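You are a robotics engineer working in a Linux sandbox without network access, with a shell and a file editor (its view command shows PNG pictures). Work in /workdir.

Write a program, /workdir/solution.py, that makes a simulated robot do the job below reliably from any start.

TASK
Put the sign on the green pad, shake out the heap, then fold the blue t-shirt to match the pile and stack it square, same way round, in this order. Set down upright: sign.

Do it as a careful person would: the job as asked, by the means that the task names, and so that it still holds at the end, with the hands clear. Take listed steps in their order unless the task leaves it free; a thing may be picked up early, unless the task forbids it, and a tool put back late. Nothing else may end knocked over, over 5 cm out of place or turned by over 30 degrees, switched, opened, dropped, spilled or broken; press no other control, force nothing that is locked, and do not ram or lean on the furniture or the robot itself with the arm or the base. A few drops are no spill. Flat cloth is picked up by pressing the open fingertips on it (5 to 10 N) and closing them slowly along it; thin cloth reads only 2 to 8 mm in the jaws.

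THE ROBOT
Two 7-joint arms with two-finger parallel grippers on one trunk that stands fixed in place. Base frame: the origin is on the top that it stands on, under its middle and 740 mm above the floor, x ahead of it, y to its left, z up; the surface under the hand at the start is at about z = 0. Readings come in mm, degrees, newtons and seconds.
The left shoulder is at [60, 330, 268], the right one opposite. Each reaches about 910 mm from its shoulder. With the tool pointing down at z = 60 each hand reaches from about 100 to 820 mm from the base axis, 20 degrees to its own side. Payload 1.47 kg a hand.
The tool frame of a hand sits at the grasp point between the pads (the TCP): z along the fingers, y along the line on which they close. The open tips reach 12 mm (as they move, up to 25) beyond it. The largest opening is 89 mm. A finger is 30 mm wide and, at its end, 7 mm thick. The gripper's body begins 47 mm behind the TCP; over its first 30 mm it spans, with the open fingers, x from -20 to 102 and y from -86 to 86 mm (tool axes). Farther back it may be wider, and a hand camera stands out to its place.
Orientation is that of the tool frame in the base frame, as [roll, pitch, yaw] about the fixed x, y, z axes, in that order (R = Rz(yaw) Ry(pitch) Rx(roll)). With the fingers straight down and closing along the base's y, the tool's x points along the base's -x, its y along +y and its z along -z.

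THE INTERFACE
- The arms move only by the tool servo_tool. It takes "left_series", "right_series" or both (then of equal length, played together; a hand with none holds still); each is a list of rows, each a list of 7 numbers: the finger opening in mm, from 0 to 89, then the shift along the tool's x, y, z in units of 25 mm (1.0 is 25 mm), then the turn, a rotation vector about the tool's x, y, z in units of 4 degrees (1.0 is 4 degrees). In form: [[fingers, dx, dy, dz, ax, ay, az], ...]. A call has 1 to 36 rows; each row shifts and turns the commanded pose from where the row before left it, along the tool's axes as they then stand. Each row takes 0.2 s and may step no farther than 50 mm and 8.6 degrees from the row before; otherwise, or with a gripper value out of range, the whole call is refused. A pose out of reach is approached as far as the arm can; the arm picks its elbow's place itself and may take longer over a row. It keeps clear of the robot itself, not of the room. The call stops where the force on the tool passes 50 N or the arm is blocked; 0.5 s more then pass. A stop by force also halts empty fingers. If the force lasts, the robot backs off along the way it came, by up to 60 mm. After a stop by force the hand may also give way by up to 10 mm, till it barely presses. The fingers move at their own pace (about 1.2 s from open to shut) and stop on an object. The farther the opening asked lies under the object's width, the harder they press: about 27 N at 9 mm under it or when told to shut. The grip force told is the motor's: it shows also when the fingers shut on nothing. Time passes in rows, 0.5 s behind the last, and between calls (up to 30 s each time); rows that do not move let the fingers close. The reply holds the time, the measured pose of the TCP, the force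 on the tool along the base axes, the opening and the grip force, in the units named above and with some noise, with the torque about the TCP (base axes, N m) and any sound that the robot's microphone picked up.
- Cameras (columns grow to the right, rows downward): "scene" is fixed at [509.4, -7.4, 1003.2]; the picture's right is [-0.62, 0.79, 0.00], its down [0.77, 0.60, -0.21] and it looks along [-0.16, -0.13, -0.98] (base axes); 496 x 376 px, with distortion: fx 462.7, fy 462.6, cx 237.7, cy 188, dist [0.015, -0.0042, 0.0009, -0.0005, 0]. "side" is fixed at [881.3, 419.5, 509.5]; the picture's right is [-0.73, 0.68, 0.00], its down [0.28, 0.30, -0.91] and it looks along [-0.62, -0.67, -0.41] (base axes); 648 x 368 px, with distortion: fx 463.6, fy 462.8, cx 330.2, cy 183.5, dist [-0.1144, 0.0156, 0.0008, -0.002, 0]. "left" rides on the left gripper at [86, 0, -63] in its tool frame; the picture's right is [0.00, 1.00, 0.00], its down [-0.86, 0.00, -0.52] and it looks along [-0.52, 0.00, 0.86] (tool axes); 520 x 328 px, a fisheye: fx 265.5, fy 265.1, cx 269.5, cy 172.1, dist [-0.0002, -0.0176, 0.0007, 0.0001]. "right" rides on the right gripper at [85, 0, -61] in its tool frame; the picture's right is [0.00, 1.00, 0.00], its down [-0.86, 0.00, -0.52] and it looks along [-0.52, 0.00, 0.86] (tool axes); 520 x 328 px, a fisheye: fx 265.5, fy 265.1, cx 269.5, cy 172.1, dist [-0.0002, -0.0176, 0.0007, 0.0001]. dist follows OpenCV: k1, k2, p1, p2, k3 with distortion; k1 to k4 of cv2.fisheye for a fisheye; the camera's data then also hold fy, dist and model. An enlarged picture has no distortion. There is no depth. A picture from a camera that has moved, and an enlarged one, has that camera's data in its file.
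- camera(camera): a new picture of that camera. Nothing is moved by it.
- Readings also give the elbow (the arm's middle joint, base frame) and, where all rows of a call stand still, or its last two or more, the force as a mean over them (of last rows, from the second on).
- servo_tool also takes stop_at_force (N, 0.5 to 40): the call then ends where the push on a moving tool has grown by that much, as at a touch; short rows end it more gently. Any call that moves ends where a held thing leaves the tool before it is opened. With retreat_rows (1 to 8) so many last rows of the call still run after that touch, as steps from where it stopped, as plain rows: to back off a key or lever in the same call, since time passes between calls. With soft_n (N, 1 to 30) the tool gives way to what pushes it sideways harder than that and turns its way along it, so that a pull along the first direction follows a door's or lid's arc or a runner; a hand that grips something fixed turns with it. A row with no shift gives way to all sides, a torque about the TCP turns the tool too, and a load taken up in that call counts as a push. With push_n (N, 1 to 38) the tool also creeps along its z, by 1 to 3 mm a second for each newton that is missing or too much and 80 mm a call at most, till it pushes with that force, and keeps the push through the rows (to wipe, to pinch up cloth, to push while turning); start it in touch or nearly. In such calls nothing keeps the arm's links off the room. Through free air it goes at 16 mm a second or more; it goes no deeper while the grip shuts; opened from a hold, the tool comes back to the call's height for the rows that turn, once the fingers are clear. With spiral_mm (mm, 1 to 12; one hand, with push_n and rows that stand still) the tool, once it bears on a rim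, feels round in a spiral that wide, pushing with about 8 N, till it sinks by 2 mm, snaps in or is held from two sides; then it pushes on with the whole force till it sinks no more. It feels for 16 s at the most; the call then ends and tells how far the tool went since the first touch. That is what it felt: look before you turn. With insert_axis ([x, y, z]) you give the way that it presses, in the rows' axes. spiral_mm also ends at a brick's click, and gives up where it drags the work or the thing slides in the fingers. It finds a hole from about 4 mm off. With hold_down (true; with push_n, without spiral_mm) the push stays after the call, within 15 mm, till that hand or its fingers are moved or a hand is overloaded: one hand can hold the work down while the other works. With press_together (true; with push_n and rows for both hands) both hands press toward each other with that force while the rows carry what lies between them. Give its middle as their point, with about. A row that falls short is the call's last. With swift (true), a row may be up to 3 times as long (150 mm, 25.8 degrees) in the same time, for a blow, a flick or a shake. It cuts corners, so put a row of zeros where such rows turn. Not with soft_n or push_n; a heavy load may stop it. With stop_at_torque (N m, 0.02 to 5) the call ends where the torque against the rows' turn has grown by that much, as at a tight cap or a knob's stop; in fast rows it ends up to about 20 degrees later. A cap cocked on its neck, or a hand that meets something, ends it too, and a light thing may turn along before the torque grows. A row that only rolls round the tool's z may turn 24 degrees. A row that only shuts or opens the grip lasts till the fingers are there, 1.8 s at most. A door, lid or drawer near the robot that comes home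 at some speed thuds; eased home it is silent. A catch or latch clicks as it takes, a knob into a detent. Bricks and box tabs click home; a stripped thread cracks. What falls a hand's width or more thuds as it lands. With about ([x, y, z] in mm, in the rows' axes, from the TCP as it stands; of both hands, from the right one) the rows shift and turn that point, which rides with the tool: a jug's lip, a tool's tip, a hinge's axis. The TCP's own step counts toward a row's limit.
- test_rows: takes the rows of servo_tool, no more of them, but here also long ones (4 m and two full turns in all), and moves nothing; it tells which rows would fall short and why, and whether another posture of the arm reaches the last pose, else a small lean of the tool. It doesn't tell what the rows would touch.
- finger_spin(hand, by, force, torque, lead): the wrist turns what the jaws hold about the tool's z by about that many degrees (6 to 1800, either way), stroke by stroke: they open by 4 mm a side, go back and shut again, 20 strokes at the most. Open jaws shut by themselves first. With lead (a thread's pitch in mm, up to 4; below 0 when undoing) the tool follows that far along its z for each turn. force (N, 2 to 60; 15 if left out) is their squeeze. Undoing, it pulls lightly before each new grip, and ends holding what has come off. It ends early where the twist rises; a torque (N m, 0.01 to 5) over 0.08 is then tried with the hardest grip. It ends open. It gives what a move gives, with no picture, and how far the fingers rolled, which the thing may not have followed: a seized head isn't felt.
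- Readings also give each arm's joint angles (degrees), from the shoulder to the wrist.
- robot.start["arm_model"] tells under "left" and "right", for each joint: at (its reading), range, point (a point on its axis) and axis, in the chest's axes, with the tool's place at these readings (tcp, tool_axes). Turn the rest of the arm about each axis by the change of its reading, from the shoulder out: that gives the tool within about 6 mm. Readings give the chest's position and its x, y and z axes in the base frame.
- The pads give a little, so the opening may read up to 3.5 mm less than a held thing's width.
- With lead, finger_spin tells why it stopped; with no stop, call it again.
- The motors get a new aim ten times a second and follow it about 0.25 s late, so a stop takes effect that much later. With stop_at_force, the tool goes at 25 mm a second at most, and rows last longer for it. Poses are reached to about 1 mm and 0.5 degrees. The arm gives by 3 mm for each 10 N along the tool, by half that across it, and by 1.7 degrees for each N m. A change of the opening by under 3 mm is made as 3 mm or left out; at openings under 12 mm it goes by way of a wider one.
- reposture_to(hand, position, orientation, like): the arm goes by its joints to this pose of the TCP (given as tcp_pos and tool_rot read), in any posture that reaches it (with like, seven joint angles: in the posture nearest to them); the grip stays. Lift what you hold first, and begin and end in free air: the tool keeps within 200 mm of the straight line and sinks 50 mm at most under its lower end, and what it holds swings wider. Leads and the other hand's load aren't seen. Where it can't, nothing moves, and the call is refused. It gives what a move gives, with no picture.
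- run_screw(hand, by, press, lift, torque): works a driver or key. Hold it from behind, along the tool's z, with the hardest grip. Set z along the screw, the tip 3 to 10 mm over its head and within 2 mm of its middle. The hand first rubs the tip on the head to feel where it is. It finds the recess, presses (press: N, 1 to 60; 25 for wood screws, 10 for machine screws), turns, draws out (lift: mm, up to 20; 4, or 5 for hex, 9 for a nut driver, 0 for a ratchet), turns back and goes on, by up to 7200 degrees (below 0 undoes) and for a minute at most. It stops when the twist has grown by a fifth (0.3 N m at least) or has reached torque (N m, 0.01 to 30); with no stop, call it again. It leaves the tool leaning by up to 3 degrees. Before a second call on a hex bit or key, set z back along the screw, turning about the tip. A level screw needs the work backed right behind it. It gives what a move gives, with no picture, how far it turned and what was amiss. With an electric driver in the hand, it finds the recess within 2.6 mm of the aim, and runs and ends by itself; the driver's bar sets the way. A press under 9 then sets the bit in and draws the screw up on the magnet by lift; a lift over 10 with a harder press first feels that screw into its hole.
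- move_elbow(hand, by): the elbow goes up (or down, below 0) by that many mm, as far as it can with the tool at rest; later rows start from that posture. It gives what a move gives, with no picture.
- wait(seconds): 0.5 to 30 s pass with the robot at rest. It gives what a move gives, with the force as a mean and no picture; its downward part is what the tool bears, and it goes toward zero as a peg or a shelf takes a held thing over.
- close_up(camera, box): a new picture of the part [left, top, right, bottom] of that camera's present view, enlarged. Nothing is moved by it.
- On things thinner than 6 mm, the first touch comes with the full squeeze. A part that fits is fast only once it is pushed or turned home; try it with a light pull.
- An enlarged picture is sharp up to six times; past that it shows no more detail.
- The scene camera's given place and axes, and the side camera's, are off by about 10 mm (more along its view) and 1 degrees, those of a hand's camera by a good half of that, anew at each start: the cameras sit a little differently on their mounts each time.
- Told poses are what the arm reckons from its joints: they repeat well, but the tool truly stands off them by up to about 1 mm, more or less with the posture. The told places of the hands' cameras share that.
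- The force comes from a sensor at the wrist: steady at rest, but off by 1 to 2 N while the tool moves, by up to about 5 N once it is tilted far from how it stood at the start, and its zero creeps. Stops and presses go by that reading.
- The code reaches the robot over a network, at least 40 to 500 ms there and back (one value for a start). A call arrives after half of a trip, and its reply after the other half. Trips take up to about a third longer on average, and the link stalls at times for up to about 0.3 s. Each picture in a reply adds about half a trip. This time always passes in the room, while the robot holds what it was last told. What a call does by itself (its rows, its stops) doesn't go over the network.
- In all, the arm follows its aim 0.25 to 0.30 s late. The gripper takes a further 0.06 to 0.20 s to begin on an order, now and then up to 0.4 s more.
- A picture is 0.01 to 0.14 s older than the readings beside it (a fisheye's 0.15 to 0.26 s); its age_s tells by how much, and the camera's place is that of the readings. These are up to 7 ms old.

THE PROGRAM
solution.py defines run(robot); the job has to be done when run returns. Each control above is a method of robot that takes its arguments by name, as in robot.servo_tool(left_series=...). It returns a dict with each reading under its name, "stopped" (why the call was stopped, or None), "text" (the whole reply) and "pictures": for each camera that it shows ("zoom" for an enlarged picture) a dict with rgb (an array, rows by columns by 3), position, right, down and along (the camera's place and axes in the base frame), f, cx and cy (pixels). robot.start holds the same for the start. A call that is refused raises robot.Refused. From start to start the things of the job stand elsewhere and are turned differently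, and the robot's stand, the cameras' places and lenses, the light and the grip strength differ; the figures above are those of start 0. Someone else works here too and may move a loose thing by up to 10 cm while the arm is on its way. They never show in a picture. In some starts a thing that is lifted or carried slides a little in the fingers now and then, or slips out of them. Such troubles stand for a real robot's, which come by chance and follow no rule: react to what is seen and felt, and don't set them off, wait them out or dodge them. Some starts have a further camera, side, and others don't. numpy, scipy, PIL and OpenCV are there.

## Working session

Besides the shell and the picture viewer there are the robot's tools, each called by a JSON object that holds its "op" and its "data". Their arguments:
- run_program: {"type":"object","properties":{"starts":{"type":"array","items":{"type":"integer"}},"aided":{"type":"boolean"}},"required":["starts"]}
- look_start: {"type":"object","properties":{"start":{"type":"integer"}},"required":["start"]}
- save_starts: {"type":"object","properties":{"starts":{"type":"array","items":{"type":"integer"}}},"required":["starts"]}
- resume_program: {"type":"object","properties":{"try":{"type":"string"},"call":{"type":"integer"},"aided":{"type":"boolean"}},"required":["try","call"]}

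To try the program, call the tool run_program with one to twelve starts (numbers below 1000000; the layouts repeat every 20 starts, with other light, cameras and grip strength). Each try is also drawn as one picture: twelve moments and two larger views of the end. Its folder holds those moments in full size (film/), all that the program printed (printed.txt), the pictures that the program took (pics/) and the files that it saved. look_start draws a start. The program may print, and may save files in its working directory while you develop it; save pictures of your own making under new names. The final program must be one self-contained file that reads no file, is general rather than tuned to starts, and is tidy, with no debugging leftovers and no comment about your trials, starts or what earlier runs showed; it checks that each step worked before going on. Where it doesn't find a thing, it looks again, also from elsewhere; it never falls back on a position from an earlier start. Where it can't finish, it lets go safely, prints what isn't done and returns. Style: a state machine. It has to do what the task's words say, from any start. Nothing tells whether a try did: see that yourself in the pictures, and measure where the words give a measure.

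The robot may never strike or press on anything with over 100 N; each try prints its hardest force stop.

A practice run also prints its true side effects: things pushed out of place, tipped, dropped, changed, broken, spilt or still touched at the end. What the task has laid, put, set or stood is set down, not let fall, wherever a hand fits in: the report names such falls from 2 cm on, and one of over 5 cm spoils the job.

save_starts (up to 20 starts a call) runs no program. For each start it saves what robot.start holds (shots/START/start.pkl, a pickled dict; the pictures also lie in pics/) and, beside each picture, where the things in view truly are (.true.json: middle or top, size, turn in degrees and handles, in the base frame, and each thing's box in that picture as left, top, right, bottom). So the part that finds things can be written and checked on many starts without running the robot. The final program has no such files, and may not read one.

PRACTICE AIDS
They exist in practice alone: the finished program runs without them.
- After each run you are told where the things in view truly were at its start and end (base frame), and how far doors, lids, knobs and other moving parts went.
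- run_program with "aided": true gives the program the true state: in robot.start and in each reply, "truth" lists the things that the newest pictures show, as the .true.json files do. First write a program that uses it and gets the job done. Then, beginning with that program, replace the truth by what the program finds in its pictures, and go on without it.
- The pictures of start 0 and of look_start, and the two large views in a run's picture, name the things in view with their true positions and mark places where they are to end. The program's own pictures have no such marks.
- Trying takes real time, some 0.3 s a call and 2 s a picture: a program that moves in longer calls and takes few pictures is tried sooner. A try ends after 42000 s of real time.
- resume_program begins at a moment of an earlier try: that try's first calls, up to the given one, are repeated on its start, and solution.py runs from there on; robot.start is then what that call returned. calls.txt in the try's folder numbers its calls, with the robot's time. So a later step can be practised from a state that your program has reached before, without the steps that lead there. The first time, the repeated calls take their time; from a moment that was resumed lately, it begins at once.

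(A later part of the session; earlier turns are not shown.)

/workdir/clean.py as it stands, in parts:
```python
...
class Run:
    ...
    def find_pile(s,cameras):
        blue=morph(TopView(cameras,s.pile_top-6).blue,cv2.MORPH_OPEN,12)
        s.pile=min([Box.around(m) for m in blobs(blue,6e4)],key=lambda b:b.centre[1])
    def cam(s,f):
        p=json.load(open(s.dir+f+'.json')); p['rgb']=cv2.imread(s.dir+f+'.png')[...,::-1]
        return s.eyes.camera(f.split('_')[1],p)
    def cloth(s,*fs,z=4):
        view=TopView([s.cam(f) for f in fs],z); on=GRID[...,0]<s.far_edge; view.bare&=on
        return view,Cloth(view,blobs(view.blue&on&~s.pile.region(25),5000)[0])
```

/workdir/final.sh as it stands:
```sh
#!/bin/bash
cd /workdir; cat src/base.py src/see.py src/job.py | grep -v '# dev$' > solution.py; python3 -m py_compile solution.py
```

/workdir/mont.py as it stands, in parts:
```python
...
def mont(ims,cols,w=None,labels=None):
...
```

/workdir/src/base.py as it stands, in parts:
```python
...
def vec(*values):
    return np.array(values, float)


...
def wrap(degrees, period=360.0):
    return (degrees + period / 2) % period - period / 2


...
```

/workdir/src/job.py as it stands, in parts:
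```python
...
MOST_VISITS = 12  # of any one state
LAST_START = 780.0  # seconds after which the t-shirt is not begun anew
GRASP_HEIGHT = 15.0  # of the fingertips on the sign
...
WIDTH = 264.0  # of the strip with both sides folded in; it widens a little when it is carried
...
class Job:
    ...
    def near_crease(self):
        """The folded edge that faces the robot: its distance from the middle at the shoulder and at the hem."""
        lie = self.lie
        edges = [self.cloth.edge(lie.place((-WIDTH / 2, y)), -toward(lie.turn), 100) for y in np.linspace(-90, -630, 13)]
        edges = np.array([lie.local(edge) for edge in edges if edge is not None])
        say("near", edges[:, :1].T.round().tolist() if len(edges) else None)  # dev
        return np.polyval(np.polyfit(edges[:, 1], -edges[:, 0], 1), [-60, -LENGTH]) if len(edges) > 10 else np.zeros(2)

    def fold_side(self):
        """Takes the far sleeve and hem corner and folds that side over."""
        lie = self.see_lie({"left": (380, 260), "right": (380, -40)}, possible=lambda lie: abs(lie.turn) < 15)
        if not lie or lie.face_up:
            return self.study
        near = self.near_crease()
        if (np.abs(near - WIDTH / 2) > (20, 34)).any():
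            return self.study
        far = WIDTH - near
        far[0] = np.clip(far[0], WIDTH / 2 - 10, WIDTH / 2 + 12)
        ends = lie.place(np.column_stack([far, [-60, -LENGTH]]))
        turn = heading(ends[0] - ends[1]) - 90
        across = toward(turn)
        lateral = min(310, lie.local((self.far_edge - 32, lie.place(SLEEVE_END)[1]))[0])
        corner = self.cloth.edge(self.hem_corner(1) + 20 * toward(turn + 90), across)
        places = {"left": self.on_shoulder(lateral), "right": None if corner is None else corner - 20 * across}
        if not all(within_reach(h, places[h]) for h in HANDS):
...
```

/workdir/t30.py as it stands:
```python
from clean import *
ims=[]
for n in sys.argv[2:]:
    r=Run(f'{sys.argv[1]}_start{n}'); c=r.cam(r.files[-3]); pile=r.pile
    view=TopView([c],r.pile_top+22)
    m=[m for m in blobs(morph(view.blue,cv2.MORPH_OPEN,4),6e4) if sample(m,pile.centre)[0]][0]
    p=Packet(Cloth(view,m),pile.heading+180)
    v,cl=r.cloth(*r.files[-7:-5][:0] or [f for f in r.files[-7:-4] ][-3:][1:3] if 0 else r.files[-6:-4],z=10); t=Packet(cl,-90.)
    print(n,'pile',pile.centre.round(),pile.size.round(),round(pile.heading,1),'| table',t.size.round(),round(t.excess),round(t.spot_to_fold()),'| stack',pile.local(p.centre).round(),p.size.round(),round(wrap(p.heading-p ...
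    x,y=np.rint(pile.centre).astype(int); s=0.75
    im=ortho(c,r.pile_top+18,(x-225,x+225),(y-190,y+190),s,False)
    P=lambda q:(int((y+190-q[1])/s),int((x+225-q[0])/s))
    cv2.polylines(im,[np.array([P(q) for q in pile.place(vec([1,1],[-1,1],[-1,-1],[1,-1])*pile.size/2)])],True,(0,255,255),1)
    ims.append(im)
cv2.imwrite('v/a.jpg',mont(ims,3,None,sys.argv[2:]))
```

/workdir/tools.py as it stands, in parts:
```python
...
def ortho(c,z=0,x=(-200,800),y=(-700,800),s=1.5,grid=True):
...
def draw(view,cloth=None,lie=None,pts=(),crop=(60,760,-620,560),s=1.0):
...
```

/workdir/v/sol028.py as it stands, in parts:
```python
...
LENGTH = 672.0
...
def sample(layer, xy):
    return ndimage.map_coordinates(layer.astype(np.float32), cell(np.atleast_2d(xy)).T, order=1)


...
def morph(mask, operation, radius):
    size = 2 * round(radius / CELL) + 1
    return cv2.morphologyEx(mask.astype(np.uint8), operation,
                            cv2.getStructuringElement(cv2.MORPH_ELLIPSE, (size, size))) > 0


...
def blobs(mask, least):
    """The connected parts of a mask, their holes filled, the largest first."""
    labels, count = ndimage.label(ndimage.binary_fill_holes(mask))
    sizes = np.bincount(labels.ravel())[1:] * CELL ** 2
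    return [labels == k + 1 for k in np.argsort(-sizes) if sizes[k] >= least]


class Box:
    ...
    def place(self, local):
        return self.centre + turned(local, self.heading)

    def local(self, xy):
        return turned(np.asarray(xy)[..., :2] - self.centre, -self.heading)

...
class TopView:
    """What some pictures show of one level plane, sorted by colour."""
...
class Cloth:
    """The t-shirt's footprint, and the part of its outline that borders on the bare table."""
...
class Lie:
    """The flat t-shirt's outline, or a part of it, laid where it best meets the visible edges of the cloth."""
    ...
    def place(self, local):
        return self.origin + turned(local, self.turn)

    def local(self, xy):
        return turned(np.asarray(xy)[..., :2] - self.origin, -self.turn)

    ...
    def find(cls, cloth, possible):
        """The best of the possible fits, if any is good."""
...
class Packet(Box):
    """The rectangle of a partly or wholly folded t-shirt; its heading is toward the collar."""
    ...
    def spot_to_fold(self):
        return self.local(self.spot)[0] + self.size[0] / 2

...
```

View /workdir/v/a.jpg

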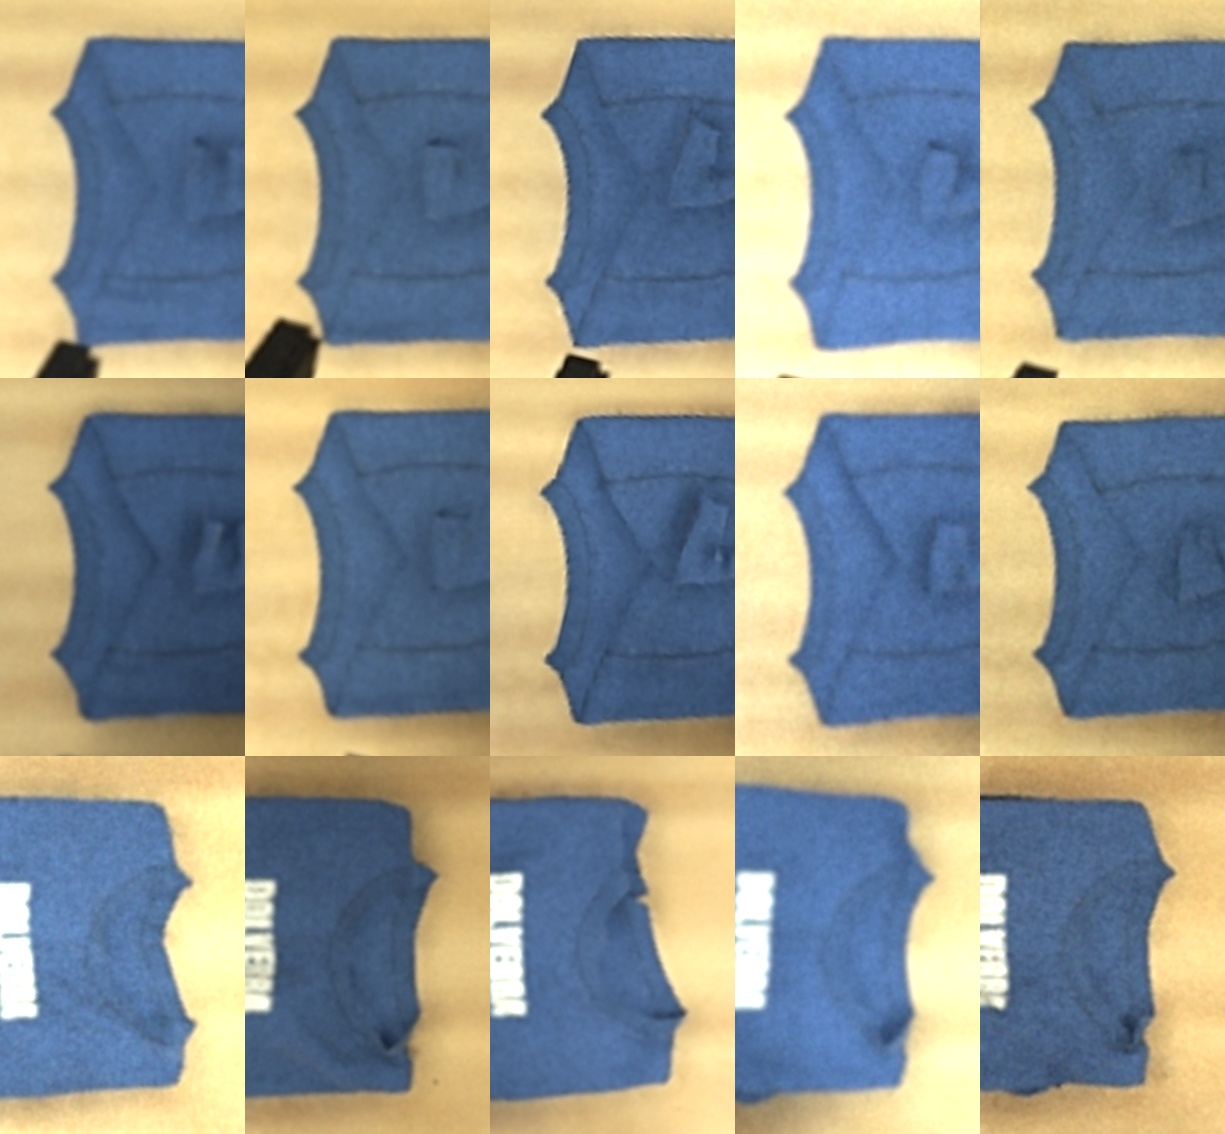

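```bash
cd /workdir; python3 - <<'E'
p='src/job.py'; s=open(p).read()
s=s.replace('''        """The folded edge that faces the robot: its distance from the middle at the shoulder and at the hem."""''','''        """The folded edge that faces the robot: its distance from the middle at the shoulder and at the hem.
        None, if it strays from where the fold belongs."""''')
s=s.replace('''        return np.polyval(np.polyfit(edges[:, 1], -edges[:, 0], 1), [-60, -LENGTH]) if len(edges) > 10 else np.zeros(2)
''','''        if len(edges) < 11 or np.abs(edges[:, 0] + WIDTH / 2).max() > 22:
            return None
        return np.polyval(np.polyfit(edges[:, 1], -edges[:, 0], 1), [-60, -LENGTH])
''')
s=s.replace('''        if not lie or lie.face_up:
            return self.study
        near = self.near_crease()
        if (np.abs(near - WIDTH / 2) > (20, 34)).any():
            return self.study
''','''        near = self.near_crease() if lie and not lie.face_up else None
        if near is None:
            return self.study
''')
s=s.replace('LAST_START = 780.0','LAST_START = 600.0')
open(p,'w').write(s)
E
./final.sh; diff v/sol028.py solution.py; (timeout 100 python3 mock.py 13 | tail -2); cp solution.py v/sol029.py; cat src/base.py
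```

```text
576c576
< LAST_START = 150.0  # seconds after which the t-shirt is not begun anew
---
> LAST_START = 600.0  # seconds after which the t-shirt is not begun anew
993c993,994
<         """The folded edge that faces the robot: its distance from the middle at the shoulder and at the hem."""
---
>         """The folded edge that faces the robot: its distance from the middle at the shoulder and at the hem.
>         None, if it strays from where the fold belongs."""
997c998,1000
<         return np.polyval(np.polyfit(edges[:, 1], -edges[:, 0], 1), [-60, -LENGTH]) if len(edges) > 10 else np.zeros(2)
---
>         if len(edges) < 11 or np.abs(edges[:, 0] + WIDTH / 2).max() > 22:
>             return None
>         return np.polyval(np.polyfit(edges[:, 1], -edges[:, 0], 1), [-60, -LENGTH])
1002,1005c1005,1006
<         if not lie or lie.face_up:
<             return self.study
<         near = self.near_crease()
<         if (np.abs(near - WIDTH / 2) > (20, 34)).any():
---
>         near = self.near_crease() if lie and not lie.face_up else None
>         if near is None:
All done.
mock end t 232 true fix {'left': [0.82, -1.39, 0.43, 0.28, 5.27, 1.54], 'right': [0.82, 0.01, -0.23, 2.32, 1.73, -1.43]}
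"""Puts the sign on its pad, shakes out the heaped t-shirt, folds it like the pile and stacks it there."""
import collections
import contextlib
import math

import cv2
import numpy as np
from scipy import ndimage, optimize, spatial
from scipy.spatial.transform import Rotation

# The robot. Lengths are in mm and angles in degrees, in the base frame.
HANDS = ("left", "right")
SIDE = {"left": 1.0, "right": -1.0}
OTHER = {"left": "right", "right": "left"}
SHOULDER = {"left": np.array([60.0, 330.0, 268.0]), "right": np.array([60.0, -330.0, 268.0])}
DOWN = np.diag([-1.0, 1.0, -1.0])
OPEN = 89.0
TIP = 25.0
WRIST = (272.0, 76.0)


def vec(*values):
    return np.array(values, float)


def unit(v):
    v = np.asarray(v, float)
    return v / max(np.linalg.norm(v), 1e-9)


def gap(a, b):
    return math.hypot(a[0] - b[0], a[1] - b[1])


def heading(v):
    return math.degrees(math.atan2(v[1], v[0]))


def toward(degrees):
    return vec(math.cos(math.radians(degrees)), math.sin(math.radians(degrees)))


def wrap(degrees, period=360.0):
    return (degrees + period / 2) % period - period / 2


def turned(points, degrees):
    c, s = toward(degrees)
    return np.asarray(points, float) @ np.array([[c, s], [-s, c]])


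def pose(xy, z, twist, lean=(0.0, 0.0)):
    """Place of the shut fingertips, heading of the hand's camera side, and lean of the fingers from plumb."""
    return vec(xy[0], xy[1], z, twist, lean[0], lean[1])


def tool_axes(p):
    swing = Rotation.from_rotvec([p[5], -p[4], 0], degrees=True)
    return (swing * Rotation.from_euler("z", p[3] - 180, degrees=True)).as_matrix() @ DOWN


def radial(hand, xy):
    return heading(np.asarray(xy[:2]) - SHOULDER[hand][:2])


def wrist_reach(hand, xy, z, lean):
    c, s = toward(lean)
    return math.hypot(max(gap(xy, SHOULDER[hand]) - WRIST[0] * s - WRIST[1] * c, 0),
                      z + WRIST[0] * c - WRIST[1] * s - SHOULDER[hand][2])


def reach(hand, xy, z, twist=None, lean=0.0, limits=(140.0, 615.0)):
    """A pose that leans to or from the shoulder no more than the arm's length asks for."""
    out = radial(hand, xy)
    leans = sorted(lean + np.arange(-30.0, 121.0 - lean, 2.0), key=lambda a: abs(a - lean))
    lengths = np.array([wrist_reach(hand, xy, z, a) for a in leans])
    lean = leans[np.argmin(np.abs(lengths - np.clip(lengths, *limits)))]
    return pose(xy, z, out if twist is None else twist, toward(out) * lean)


def leaning(hand, xy, z, twist, lean):
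    """A pose with a given lean, and as much more away from the shoulder as the arm's length asks for."""
    for more in range(0, 60, 2):
        p = pose(xy, z, twist, lean + more * toward(radial(hand, xy)))
        fingers = tool_axes(p)[:, 2]
        wrist = p[:3] - WRIST[0] * fingers - SHOULDER[hand]
        if math.hypot(wrist @ fingers, np.linalg.norm(np.cross(wrist, fingers)) - WRIST[1]) < 615:
            break
    return p


def twist_for(hand, xy, closing):
    """The twist that shuts the fingers along a heading, with the camera facing away from the shoulder."""
    out = radial(hand, xy)
    return out + wrap(closing + 90 - out, 180)


class Arms:
    """Turns paths of poses into rows and remembers where each hand was sent."""

    def __init__(self, robot):
        self.robot = robot
        self.last = robot.start
        self.grip = {h: OPEN for h in HANDS}
        self.aim = {}
        for h in HANDS:
            twist = radial(h, robot.start[h + "_tcp_pos"]) + SIDE[h] * robot.start[h + "_joint angles"][6]
            self.aim[h] = self.measured(h, twist)

    def axes(self, hand):
        return Rotation.from_euler("xyz", self.last[hand + "_tool_rot"], degrees=True).as_matrix()

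    def measured(self, hand, twist):
        r = self.axes(hand)
        lean = unit(r[:2, 2]) * math.degrees(math.acos(np.clip(-r[2, 2], -1, 1)))
        x = Rotation.from_rotvec([-lean[1], lean[0], 0], degrees=True).apply(r[:, 0])
        tip = np.array(self.last[hand + "_tcp_pos"]) + TIP * r[:, 2]
        return pose(tip, tip[2], twist + wrap(heading(x) - twist), lean)

    def width(self, hand):
        return self.last[hand + "_gripper_width"]

    def unwind(self, hand):
        """Brings an elbow that has swung aside back over its arm; the hand ends where it is."""
        aim, r = self.aim[hand], tool_axes(self.aim[hand])
        out = -SIDE[hand] * radial(hand, aim)
        if abs(self.last[hand + "_joint angles"][0] - out - 20) > 35:
            with contextlib.suppress(self.robot.Refused):
                self.last = self.robot.reposture_to(
                    hand=hand, position=(aim[:3] - TIP * r[:, 2]).tolist(),
                    orientation=Rotation.from_matrix(r).as_euler("xyz", degrees=True).tolist(),
                    like=vec(out + 15, -35, -8, 100, -8, 95, SIDE[hand] * aim[3] + out).tolist())
            say("   unwind", hand, self.last["text"][:80].replace("\n", " "), np.round(self.last[hand + "_joint angles"]).tolist())  # dev

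    def at_height(self, hand, z):
        return reach(hand, self.aim[hand], z, self.aim[hand][3])

    def tracks(self, legs, step):
        """A leg is {hand: pose, "grip": {hand: opening}, "step": mm a row, "rows": least number of rows}."""
        hands = [h for h in HANDS if any(h in leg or h in leg.get("grip", ()) for leg in legs)]
        now = {h: np.append(self.aim[h], self.grip[h]) for h in hands}
        out = {h: [] for h in hands}
        for leg in legs:
            goal = {h: np.append(leg.get(h, now[h][:6]), leg.get("grip", {}).get(h, now[h][6])) for h in hands}
            pace, n = leg.get("step", step), leg.get("rows", 1)
            for h in hands:
                goal[h][2] = max(goal[h][2], 0.0)
                way = [tool_axes(now[h] + (goal[h] - now[h]) * k / 8) for k in range(9)]
                spin = 8 * max(Rotation.from_matrix(r.T @ s).magnitude() for r, s in zip(way, way[1:]))
                n = max(n, math.ceil(np.linalg.norm(goal[h][:3] - now[h][:3]) / pace),
                        math.ceil(math.degrees(spin) / (8.0 if pace <= 45 else min(pace / 4, 23.0))))
            for h in hands:
                out[h] += [np.append((now[h] + (goal[h] - now[h]) * k / n)[:6], goal[h][6]) for k in range(1, n + 1)]
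            now = goal
        return out

    def rows(self, hand, track):
        out, r = [], tool_axes(self.aim[hand])
        p = self.aim[hand][:3] - TIP * r[:, 2]
        for row in track:
            s = tool_axes(row)
            q = row[:3] - TIP * s[:, 2]
            out.append([float(row[6]), *(r.T @ (q - p) / 25).tolist(),
                        *(Rotation.from_matrix(r.T @ s).as_rotvec(degrees=True) / 4).tolist()])
            p, r = q, s
        return out

    def go(self, *legs, step=45.0, **options):
        """Plays the legs and tells whether they ran to their end."""
        if max(leg.get("step", step) for leg in legs) > 45:
            options["swift"] = True
        tracks = self.tracks(legs, step)
        for k in range(0, len(next(iter(tracks.values()))), 36):
            part = {h: t[k:k + 36] for h, t in tracks.items()}
            self.last = self.robot.servo_tool(**{h + "_series": self.rows(h, t) for h, t in part.items()}, **options)
            plain = not self.last["stopped"] and "push_n" not in options and "out of reach" not in self.last["text"]
            for h, t in part.items():
                real = self.measured(h, t[-1][3])
                miss = np.abs(real - t[-1][:6])
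                self.aim[h] = t[-1][:6] if plain and miss[:3].max() < 6 and miss[3:].max() < 2 else real
                self.grip[h] = t[-1][6]
            log(self, "go", list(part))  # dev
            if self.last["stopped"]:
                return False
        return True


class Camera:
    """A picture and its lens; fix is a small turn (degrees) and shift of the camera along its own axes."""

    def __init__(self, picture, fix=np.zeros(6)):
        self.picture = picture
        self.rgb = np.asarray(picture["rgb"])
        axes = np.array([picture["right"], picture["down"], picture["along"]], float)
        self.pos = np.array(picture["position"], float) + fix[3:] @ axes
        self.axes = Rotation.from_rotvec(fix[:3], degrees=True).as_matrix() @ axes
        self.f = vec(picture["f"], picture.get("fy", picture["f"]))
        self.c = vec(picture["cx"], picture["cy"])
        self.dist = np.array(picture.get("dist", np.zeros(5)), float)
        self.fisheye = picture.get("model") == "fisheye"

    def project(self, points):
        q = (np.asarray(points, float) - self.pos) @ self.axes.T
        k = self.dist
        if self.fisheye:
            r = np.hypot(q[..., 0], q[..., 1]) + 1e-9
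            t = np.minimum(np.arctan2(r, q[..., 2]), 1.6)
            s = t * np.polyval([k[3], k[2], k[1], k[0], 1], t * t) / r
            x, y = q[..., 0] * s, q[..., 1] * s
        else:
            u, v = (q[..., i] / np.maximum(q[..., 2], 1e-3) for i in (0, 1))
            r2 = np.minimum(u * u + v * v, 1.6)
            g = np.polyval([k[4], k[1], k[0], 1], r2)
            x = u * g + 2 * k[2] * u * v + k[3] * (r2 + 2 * u * u)
            y = v * g + k[2] * (r2 + 2 * v * v) + 2 * k[3] * u * v
        return np.stack([x, y], -1) * self.f + self.c
```

{"op": "run_program", "data": {"starts": [109,110,111,112,114,115]}}

```text
start 109: the program ran to its end; ended at 284 s after 118 calls; force stops 0; side effects: none; picture: runs/029_start109/film.png
truly, at the start (base frame, mm): sign middle [592.0, -159.0, 20.0], turned 97.0 degrees; green pad top [587.0, -344.0, 6.0], turned 90.0 degrees; blue tour t-shirt middle [386.0, 15.0, 41.0], its own corners (two of the hem, then the upper outer ends) [[481.0, 28.0, 9.0], [378.0, -7.0, 1.0], [472.0, 122.0, 8.0], [461.0, -49.0, 1.0]], the middle of its top edge [280.0, 49.0, 4.0], 12% lying open; folded tour t-shirt middle [377.0, -421.0, 35.0], turned 91.0 degrees; folded tour t-shirt middle [371.0, -414.0, 15.0], turned 88.0 degrees; shirt board middle [412.0, -416.0, 3.0], turned 90.0 degrees; patch plug middle [352.0, -616.0, 11.0], turned 90.0 degrees; patch plug middle [352.0, -656.0, 11.0], turned 90.0 degrees
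truly, at the end (base frame, mm): sign middle [594.0, -344.0, 26.0], turned 90.0 degrees; green pad top [587.0, -344.0, 6.0], turned 90.0 degrees; blue tour t-shirt middle [399.0, -410.0, 60.0], its own corners (two of the hem, then the upper outer ends) [[286.0, -462.0, 49.0], [311.0, -394.0, 61.0], [345.0, -311.0, 71.0], [339.0, -463.0, 54.0]], the middle of its top edge [219.0, -417.0, 47.0], 28% lying open; folded tour t-shirt middle [377.0, -421.0, 35.0], turned 91.0 degrees; folded tour t-shirt middle [371.0, -414.0, 15.0], turned 88.0 degrees
truly, parts that move: brown shipping carton back bottom flap turns from 90 (shut) to 0 (open) degrees: 0 at the start, 0 to 0 on the way, 0 at the end; brown shipping carton back wall turns from 90 (shut) to 0 (open) degrees: 178 at the start, 178 to 178 on the way, 178 at the end; brown shipping carton back top flap turns from 90 (shut) to 0 (open) degrees: 0 at the start, 0 to 0 on the way, 0 at the end; brown shipping carton left top flap turns from 90 (shut) to 0 (open) degrees: 0 at the start, 0 to 0 on the way, 0 at the end; brown shipping carton left wall turns from 90 (shut) to 0 (open) degrees: 2 at the start, 2 to 2 on the way, 2 at the end
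All done.

start 110: the program ran to its end; ended at 287 s after 128 calls; force stops 0; side effects: none; picture: runs/029_start110/film.png
truly, at the start (base frame, mm): sign middle [564.0, -148.0, 20.0], turned 108.0 degrees; green pad top [598.0, -341.0, 6.0], turned 89.0 degrees; blue tour t-shirt middle [374.0, 45.0, 41.0], its own corners (two of the hem, then the upper outer ends) [[279.0, 32.0, 9.0], [382.0, 67.0, 1.0], [288.0, -62.0, 8.0], [299.0, 109.0, 1.0]], the middle of its top edge [480.0, 11.0, 4.0], 12% lying open; folded tour t-shirt middle [387.0, -417.0, 35.0], turned 91.0 degrees; folded tour t-shirt middle [381.0, -409.0, 15.0], turned 88.0 degrees; shirt board middle [422.0, -411.0, 3.0], turned 89.0 degrees
truly, at the end (base frame, mm): sign middle [604.0, -341.0, 26.0], turned 90.0 degrees; green pad top [598.0, -341.0, 6.0], turned 89.0 degrees; blue tour t-shirt middle [408.0, -406.0, 59.0], its own corners (two of the hem, then the upper outer ends) [[301.0, -465.0, 60.0], [311.0, -384.0, 55.0], [342.0, -316.0, 65.0], [342.0, -477.0, 59.0]], the middle of its top edge [253.0, -421.0, 50.0], 28% lying open; folded tour t-shirt middle [387.0, -417.0, 35.0], turned 91.0 degrees; folded tour t-shirt middle [381.0, -409.0, 15.0], turned 88.0 degrees
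truly, parts that move: brown shipping carton back bottom flap turns from 90 (shut) to 0 (open) degrees: 0 at the start, 0 to 0 on the way, 0 at the end; brown shipping carton front bottom flap turns from 90 (shut) to 0 (open) degrees: 0 at the start, 0 to 0 on the way, 0 at the end; brown shipping carton left bottom flap turns from 90 (shut) to 0 (open) degrees: 0 at the start, 0 to 0 on the way, 0 at the end
All done.

start 111: the program ran to its end; ended at 314 s after 120 calls; force stops 0; side effects: none; picture: runs/029_start111/film.png
truly, at the start (base frame, mm): sign middle [574.0, -188.0, 20.0], turned 86.0 degrees; green pad top [604.0, -352.0, 6.0], turned 89.0 degrees; blue tour t-shirt middle [374.0, 45.0, 41.0], its own corners (two of the hem, then the upper outer ends) [[279.0, 32.0, 9.0], [382.0, 67.0, 1.0], [288.0, -62.0, 8.0], [299.0, 109.0, 1.0]], the middle of its top edge [480.0, 11.0, 4.0], 12% lying open; folded tour t-shirt middle [392.0, -425.0, 35.0], turned 90.0 degrees; folded tour t-shirt middle [386.0, -416.0, 15.0], turned 87.0 degrees; shirt board middle [427.0, -420.0, 3.0], turned 89.0 degrees; patch plug middle [352.0, -616.0, 11.0], turned 90.0 degrees; patch plug middle [352.0, -656.0, 11.0], turned 90.0 degrees; patch lead middle [253.0, -636.0, 7.0]; patch plug middle [352.0, -688.0, 11.0], turned 90.0 degrees
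truly, at the end (base frame, mm): sign middle [613.0, -351.0, 26.0], turned 90.0 degrees; green pad top [604.0, -352.0, 6.0], turned 89.0 degrees; blue tour t-shirt middle [417.0, -422.0, 59.0], its own corners (two of the hem, then the upper outer ends) [[313.0, -455.0, 57.0], [321.0, -406.0, 52.0], [388.0, -389.0, 55.0], [364.0, -550.0, 53.0]], the middle of its top edge [242.0, -421.0, 47.0], 28% lying open; folded tour t-shirt middle [392.0, -425.0, 35.0], turned 90.0 degrees; folded tour t-shirt middle [386.0, -416.0, 15.0], turned 87.0 degrees
All done.

start 112: the program ran to its end; ended at 610 s after 220 calls; force stops 0; side effects: none; picture: runs/029_start112/film.png
truly, at the start (base frame, mm): sign middle [595.0, -184.0, 20.0], turned 99.0 degrees; green pad top [597.0, -335.0, 6.0], turned 92.0 degrees; blue tour t-shirt middle [386.0, 15.0, 41.0], its own corners (two of the hem, then the upper outer ends) [[481.0, 28.0, 9.0], [378.0, -7.0, 1.0], [472.0, 122.0, 8.0], [461.0, -49.0, 1.0]], the middle of its top edge [280.0, 50.0, 4.0], 12% lying open; folded tour t-shirt middle [390.0, -420.0, 35.0], turned 93.0 degrees; folded tour t-shirt middle [385.0, -415.0, 15.0], turned 91.0 degrees; shirt board middle [425.0, -413.0, 3.0], turned 92.0 degrees
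truly, at the end (base frame, mm): sign middle [605.0, -334.0, 26.0], turned 92.0 degrees; green pad top [597.0, -335.0, 6.0], turned 92.0 degrees; blue tour t-shirt middle [556.0, 154.0, 11.0], its own corners (two of the hem, then the upper outer ends) [[617.0, -255.0, 7.0], [409.0, 74.0, 5.0], [622.0, 476.0, 16.0], [311.0, 46.0, 3.0]], the middle of its top edge [493.0, 365.0, 2.0], 44% lying open; folded tour t-shirt middle [390.0, -420.0, 35.0], turned 93.0 degrees; shirt board middle [424.0, -413.0, 3.0], turned 92.0 degrees; folded tour t-shirt middle [385.0, -415.0, 15.0], turned 91.0 degrees
truly, parts that move: brown shipping carton back bottom flap turns from 90 (shut) to 0 (open) degrees: 0 at the start, 0 to 0 on the way, 0 at the end; brown shipping carton front bottom flap turns from 90 (shut) to 0 (open) degrees: 0 at the start, 0 to 0 on the way, 0 at the end; brown shipping carton left bottom flap turns from 90 (shut) to 0 (open) degrees: 0 at the start, 0 to 0 on the way, 0 at the end
Not done: shake out the heap; fold the t-shirt; stack it on the pile

start 114: the program ran to its end; ended at 288 s after 119 calls; force stops 0; side effects: none; picture: runs/029_start114/film.png
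truly, at the start (base frame, mm): sign middle [567.0, -179.0, 20.0], turned 95.0 degrees; green pad top [585.0, -348.0, 6.0], turned 90.0 degrees; blue tour t-shirt middle [386.0, 15.0, 41.0], its own corners (two of the hem, then the upper outer ends) [[481.0, 28.0, 9.0], [378.0, -7.0, 1.0], [472.0, 122.0, 8.0], [461.0, -49.0, 1.0]], the middle of its top edge [280.0, 50.0, 4.0], 12% lying open; folded tour t-shirt middle [375.0, -426.0, 35.0], turned 91.0 degrees; folded tour t-shirt middle [369.0, -418.0, 15.0], turned 89.0 degrees; shirt board middle [410.0, -420.0, 3.0], turned 90.0 degrees; patch plug middle [352.0, -616.0, 11.0], turned 90.0 degrees
truly, at the end (base frame, mm): sign middle [591.0, -347.0, 26.0], turned 90.0 degrees; green pad top [585.0, -348.0, 6.0], turned 90.0 degrees; blue tour t-shirt middle [392.0, -419.0, 59.0], its own corners (two of the hem, then the upper outer ends) [[294.0, -471.0, 49.0], [313.0, -407.0, 64.0], [319.0, -342.0, 58.0], [341.0, -462.0, 54.0]], the middle of its top edge [207.0, -426.0, 48.0], 29% lying open; folded tour t-shirt middle [375.0, -425.0, 35.0], turned 91.0 degrees; folded tour t-shirt middle [369.0, -418.0, 15.0], turned 89.0 degrees
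truly, parts that move: brown shipping carton back bottom flap turns from 90 (shut) to 0 (open) degrees: 0 at the start, 0 to 0 on the way, 0 at the end; brown shipping carton left bottom flap turns from 90 (shut) to 0 (open) degrees: 0 at the start, 0 to 0 on the way, 0 at the end; brown shipping carton back wall turns from 90 (shut) to 0 (open) degrees: 178 at the start, 178 to 178 on the way, 178 at the end; brown shipping carton left top flap turns from 90 (shut) to 0 (open) degrees: 0 at the start, 0 to 0 on the way, 0 at the end; brown shipping carton left wall turns from 90 (shut) to 0 (open) degrees: 2 at the start, 2 to 2 on the way, 2 at the end
All done.

start 115: the program ran to its end; ended at 267 s after 118 calls; force stops 0; side effects: none; picture: runs/029_start115/film.png
truly, at the start (base frame, mm): sign middle [565.0, -173.0, 20.0], turned 82.0 degrees; green pad top [586.0, -343.0, 6.0], turned 88.0 degrees; blue tour t-shirt middle [374.0, 45.0, 41.0], its own corners (two of the hem, then the upper outer ends) [[279.0, 32.0, 9.0], [382.0, 67.0, 1.0], [288.0, -62.0, 8.0], [299.0, 109.0, 1.0]], the middle of its top edge [480.0, 11.0, 4.0], 12% lying open; folded tour t-shirt middle [374.0, -415.0, 35.0], turned 90.0 degrees; folded tour t-shirt middle [368.0, -406.0, 15.0], turned 87.0 degrees; shirt board middle [409.0, -410.0, 3.0], turned 88.0 degrees
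truly, at the end (base frame, mm): sign middle [596.0, -340.0, 26.0], turned 90.0 degrees; green pad top [586.0, -343.0, 6.0], turned 88.0 degrees; blue tour t-shirt middle [399.0, -407.0, 60.0], its own corners (two of the hem, then the upper outer ends) [[284.0, -444.0, 55.0], [306.0, -386.0, 55.0], [334.0, -302.0, 65.0], [375.0, -477.0, 54.0]], the middle of its top edge [226.0, -417.0, 47.0], 27% lying open; folded tour t-shirt middle [374.0, -415.0, 35.0], turned 90.0 degrees; folded tour t-shirt middle [368.0, -406.0, 15.0], turned 87.0 degrees
truly, parts that move: brown shipping carton back bottom flap turns from 90 (shut) to 0 (open) degrees: 0 at the start, 0 to 0 on the way, 0 at the end; brown shipping carton back wall turns from 90 (shut) to 0 (open) degrees: 178 at the start, 178 to 178 on the way, 178 at the end; brown shipping carton left top flap turns from 90 (shut) to 0 (open) degrees: 0 at the start, 0 to 0 on the way, 0 at the end; brown shipping carton left wall turns from 90 (shut) to 0 (open) degrees: 2 at the start, 2 to 2 on the way, 2 at the end
All done.
```

```bash
cd /workdir; python3 t30.py 029 109 110 111 114 115; ls runs/029_start112/pics | grep png | tr '\n' ' ' | sed 's/.png//g'; cat runs/029_start112/calls.txt | tail -n +60 | awk '{printf "%s:%s%s ", $1,$2,($4=="servo_tool"?"":substr($4,1,1))}'
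```

```text
109 pile [ 381. -422.] [362. 288.] 0.0 | table [376. 269.] 18 145 | stack [0. 4.] [371. 275.] 1.3 8 spot [30.  5.] fold -6
110 pile [ 393. -416.] [362. 288.] 0.0 | table [378. 274.] 8 143 | stack [2. 5.] [366. 279.] 2.0 9 spot [31.  0.] fold -7
111 pile [ 399. -420.] [362. 288.] 0.0 | table [377. 267.] 4 146 | stack [-1. -0.] [370. 275.] -0.5 8 spot [27.  1.] fold -9
114 pile [ 379. -425.] [362. 286.] 0.0 | table [373. 271.] 5 149 | stack [-5.  3.] [376. 281.] -0.9 7 spot [19.  3.] fold -13
115 pile [ 382. -411.] [364. 286.] 0.0 | table [374. 263.] 13 139 | stack [1. 1.] [371. 273.] 0.8 7 spot [31. -2.] fold -12
000_left 000_right 000_scene 000_side 002_left 003_right 006_left 007_right 009_left 010_right 012_left 013_right 016_left 017_right 019_left 020_right 023_left 024_right 026_right 029_right 039_right 042_right 044_left 045_right 057_right 071_right 082_left 094_left 095_right 104_left 105_right 114_left 115_right 122_left 123_right 128_left 129_right 134_left 135_right 137_right 153_right 162_right 174_right 183_left 187_left 188_right 197_right 208_right 217_left 222_left 223_right 232_right 242_left 245_left 246_right 254_right 263_left 60:128.0 61:130.5 62:132.8 63:133.0c 64:134.9r 65:138.2 66:141.6 67:144.9 68:147.1 69:154.5 70:156.9 71:159.9 72:160.1c 73:160.3c 74:164.4 75:171.7 76:180.9 77:181.9 78:184.2 79:186.3 80:186.5c 81:186.8c 82:188.7r 83:193.0 84:196.3 85:200.0 86:203.4 87:205.3 88:205.4c 89:205.7c 90:209.4 91:212.5 92:215.8 93:218.9 94:221.6 95:221.8c 96:222.1c 97:225.2 98:230.2 99:234.5 100:234.7c 101:234.9c 102:239.5 103:243.7 104:245.8 105:246.0c 106:246.3c 107:248.7 108:248.9c 109:252.4 110:257.9 111:260.7 112:266.2 113:270.0 114:271.3 115:274.0 116:279.9 117:281.6 118:285.4 119:288.4 120:290.5 121:290.7c 122:292.2 123:296.1r 124:299.4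 125:303.1 126:308.5 127:313.3 128:315.4 129:315.5c 130:317.4r 131:320.2 132:327.1 133:334.2 134:336.9 135:339.4 136:343.8 137:348.7 138:350.8 139:350.9c 140:353.7 141:360.7 142:367.3 143:369.6 144:376.4 145:378.8 146:381.1 147:381.3c 148:384.1 149:387.1 150:387.2c 151:387.5c 152:390.4 153:392.9r 154:396.0 155:399.4 156:404.9 157:408.9 158:410.8 159:411.0c 160:412.6r 161:415.6 162:422.9 163:428.4 164:430.6 165:433.1 166:437.3 167:441.3 168:443.2 169:443.4c 170:446.5 171:453.5 172:459.8 173:462.3 174:469.4 175:471.8 176:475.1 177:475.3c 178:477.1r 179:480.1 180:482.4 181:482.6c 182:482.9c 183:486.1 184:488.9r 185:491.8 186:494.9 187:500.8 188:504.9 189:506.8 190:507.0c 191:508.6r 192:511.5 193:518.8 194:525.0 195:528.2 196:535.2 197:537.5 198:540.5 199:540.6c 200:543.7 201:545.8 202:546.0c 203:546.3c 204:549.2 205:552.6 206:559.9 207:566.5 208:571.2 209:573.1 210:573.3c 211:576.2 212:583.1 213:589.8 214:593.0 215:600.1 216:602.4 217:605.1 218:605.3c 219:608.3 220:610.0 
```

View /workdir/v/a.jpg

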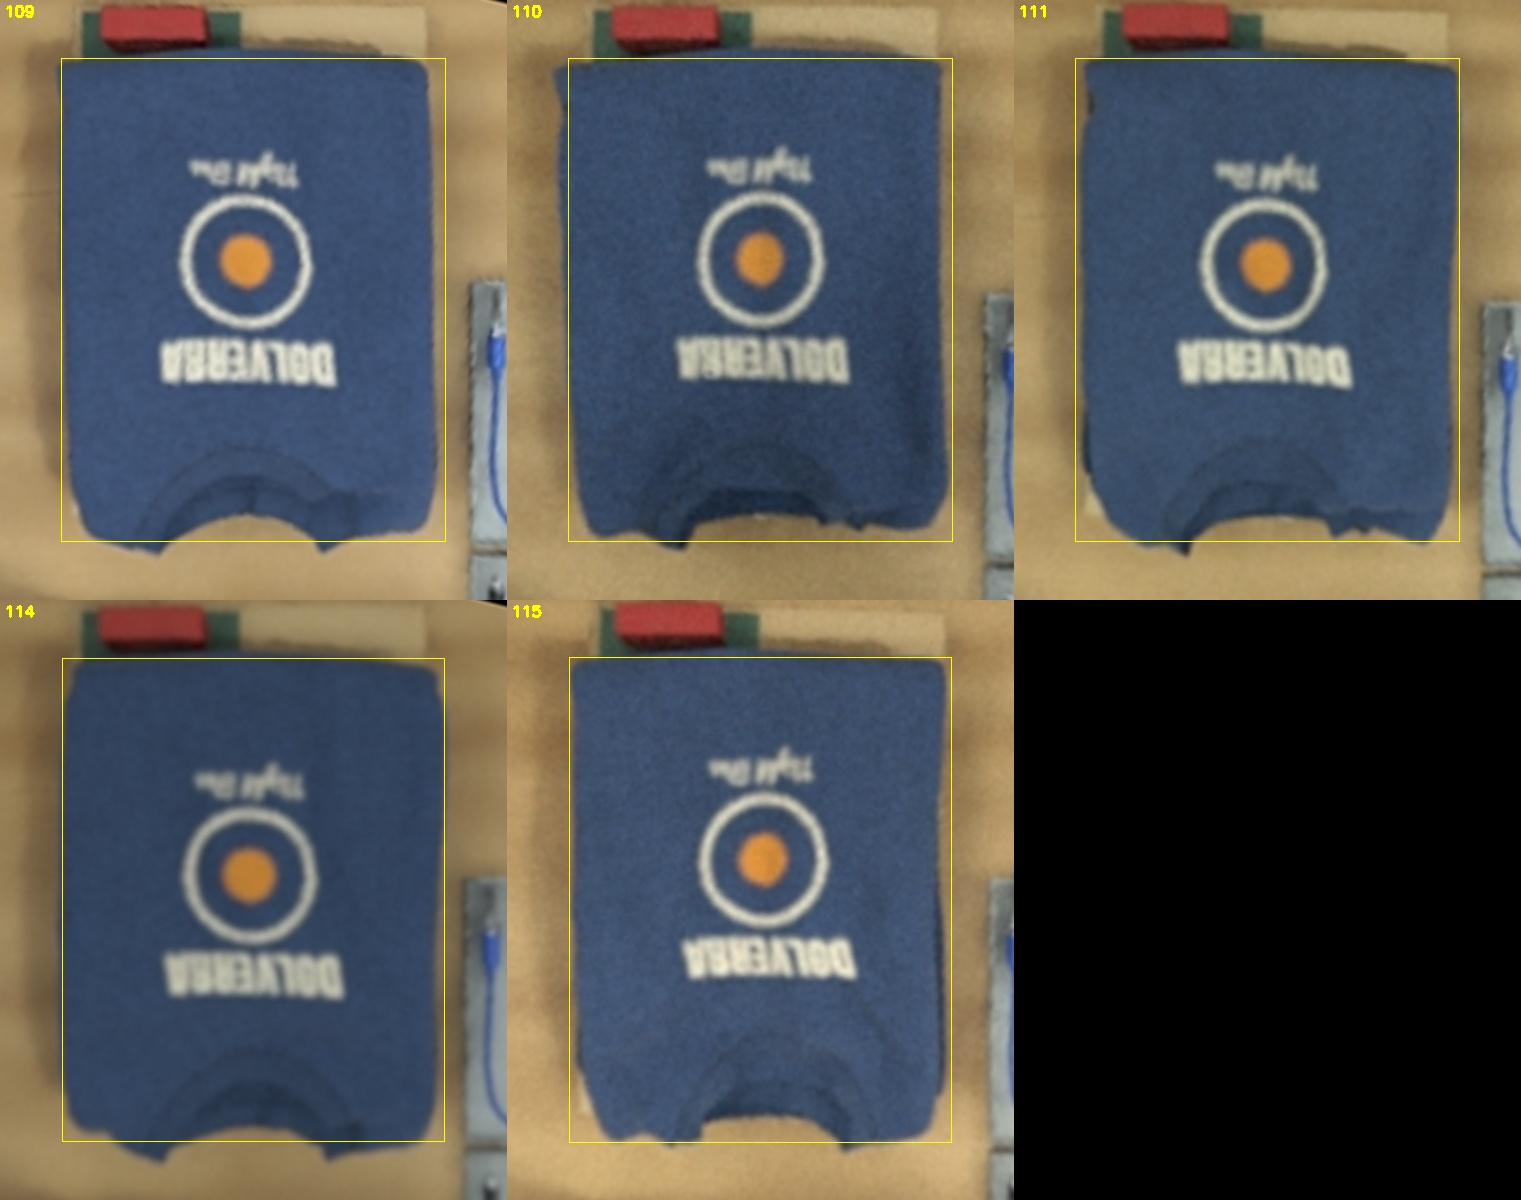

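View /workdir/runs/029_start112/film.png

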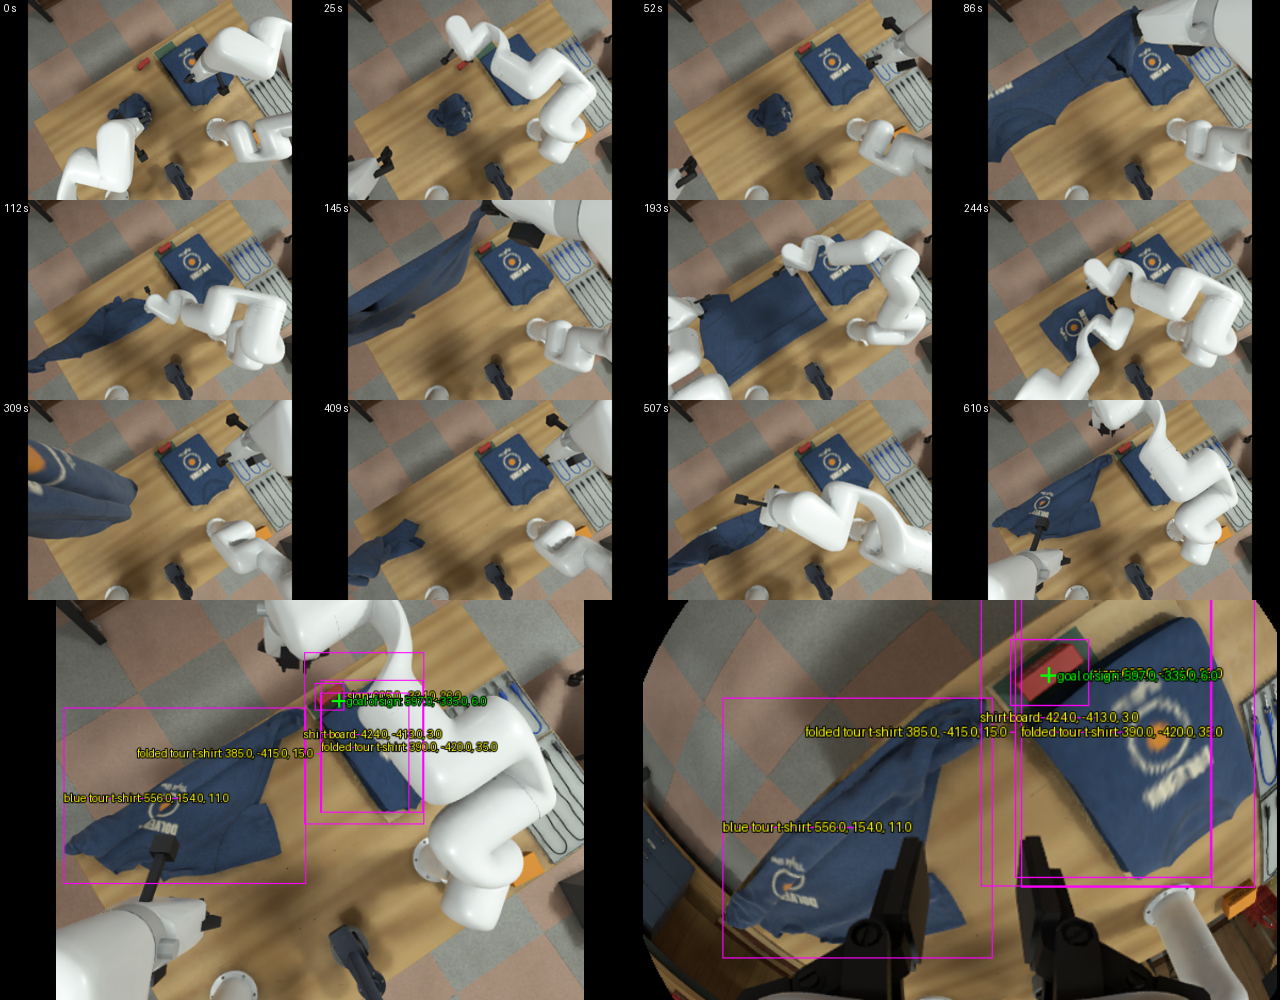

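```bash
cd /workdir; cat > t33.py <<'E'
from clean import *
r=Run('029_start112'); pile=r.pile
c=r.cam('153_right'); view=TopView([c],r.pile_top+22)
m=[m for m in blobs(morph(view.blue,cv2.MORPH_OPEN,4),6e4) if sample(m,pile.centre)[0]][0]
p=Packet(Cloth(view,m),pile.heading+180)
v,cl=r.cloth('134_left','135_right',z=10); t=Packet(cl,-90.)
print('pile',pile.centre.round(),pile.size.round(),round(pile.heading,1),'| table',t.size.round(),round(t.excess),round(t.spot_to_fold()),t.local(t.spot).round(),'| stack',pile.local(p.centre).round(),p.size.round(),round(wrap(p.heading-pile.heading-180),1),round(p.excess),'spot',pile.local(p.spot).round(),(p.local(p.spot)-[p.size[0]/2,0]).round(),'fold',round(pile.local(p.spot)[0]+t.spot_to_fold()-pile.size[0]/2))
c2=r.cam('137_right'); r.find_pile([c2]); print(r.pile.centre.round(),r.pile.size.round(),r.pile.heading)
x,y=np.rint(pile.centre).astype(int); s=0.75
im=ortho(c,r.pile_top+18,(x-225,x+225),(y-190,y+190),s,False)
P=lambda q:(int((y+190-q[1])/s),int((x+225-q[0])/s))
cv2.polylines(im,[np.array([P(q) for q in pile.place(vec([1,1],[-1,1],[-1,-1],[1,-1])*pile.size/2)])],True,(0,255,255),1)
ims=[im,draw(v,cl,crop=(130,580,-230,250),s=2.6),cv2.resize(c.rgb[...,::-1],None,fx=1.5,fy=1.5)]
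cv2.imwrite('v/a.jpg',mont(ims,3,620))
ims=[];lab=[]
for fs in (['044_left','045_right'],['057_right'],['071_right'],['082_left'],['094_left','095_right'],['104_left','105_right'],['162_right'],['174_right'],['183_left'],['187_left','188_right'],['197_right'],['208_right'],['217_left'],['222_left','223_right'],['232_right'],['242_left'],['245_left','246_right'],['254_right'],['263_left']):
    view,cl=r.cloth(*fs); lie=Lie.find(cl,lambda l:True)
    ims.append(draw(view,cl,lie,crop=(60,740,-420,600),s=0.8)); lab.append(fs[0]+(f' {lie.score:.0f} {lie.turn:.0f}' if lie else ''))
cv2.imwrite('v/b.jpg',mont(ims,5,None,lab))
E
python3 t33.py
```

```text
pile [ 395. -418.] [366. 290.] 3.2 | table [388. 278.] 11 148 [-46.   3.] | stack [-19.   3.] [365. 305.] 10.3 90 spot [-35.  10.] [-168.   -9.] fold -70
[ 397. -417.] [365. 290.] 3.8140745162963867
```

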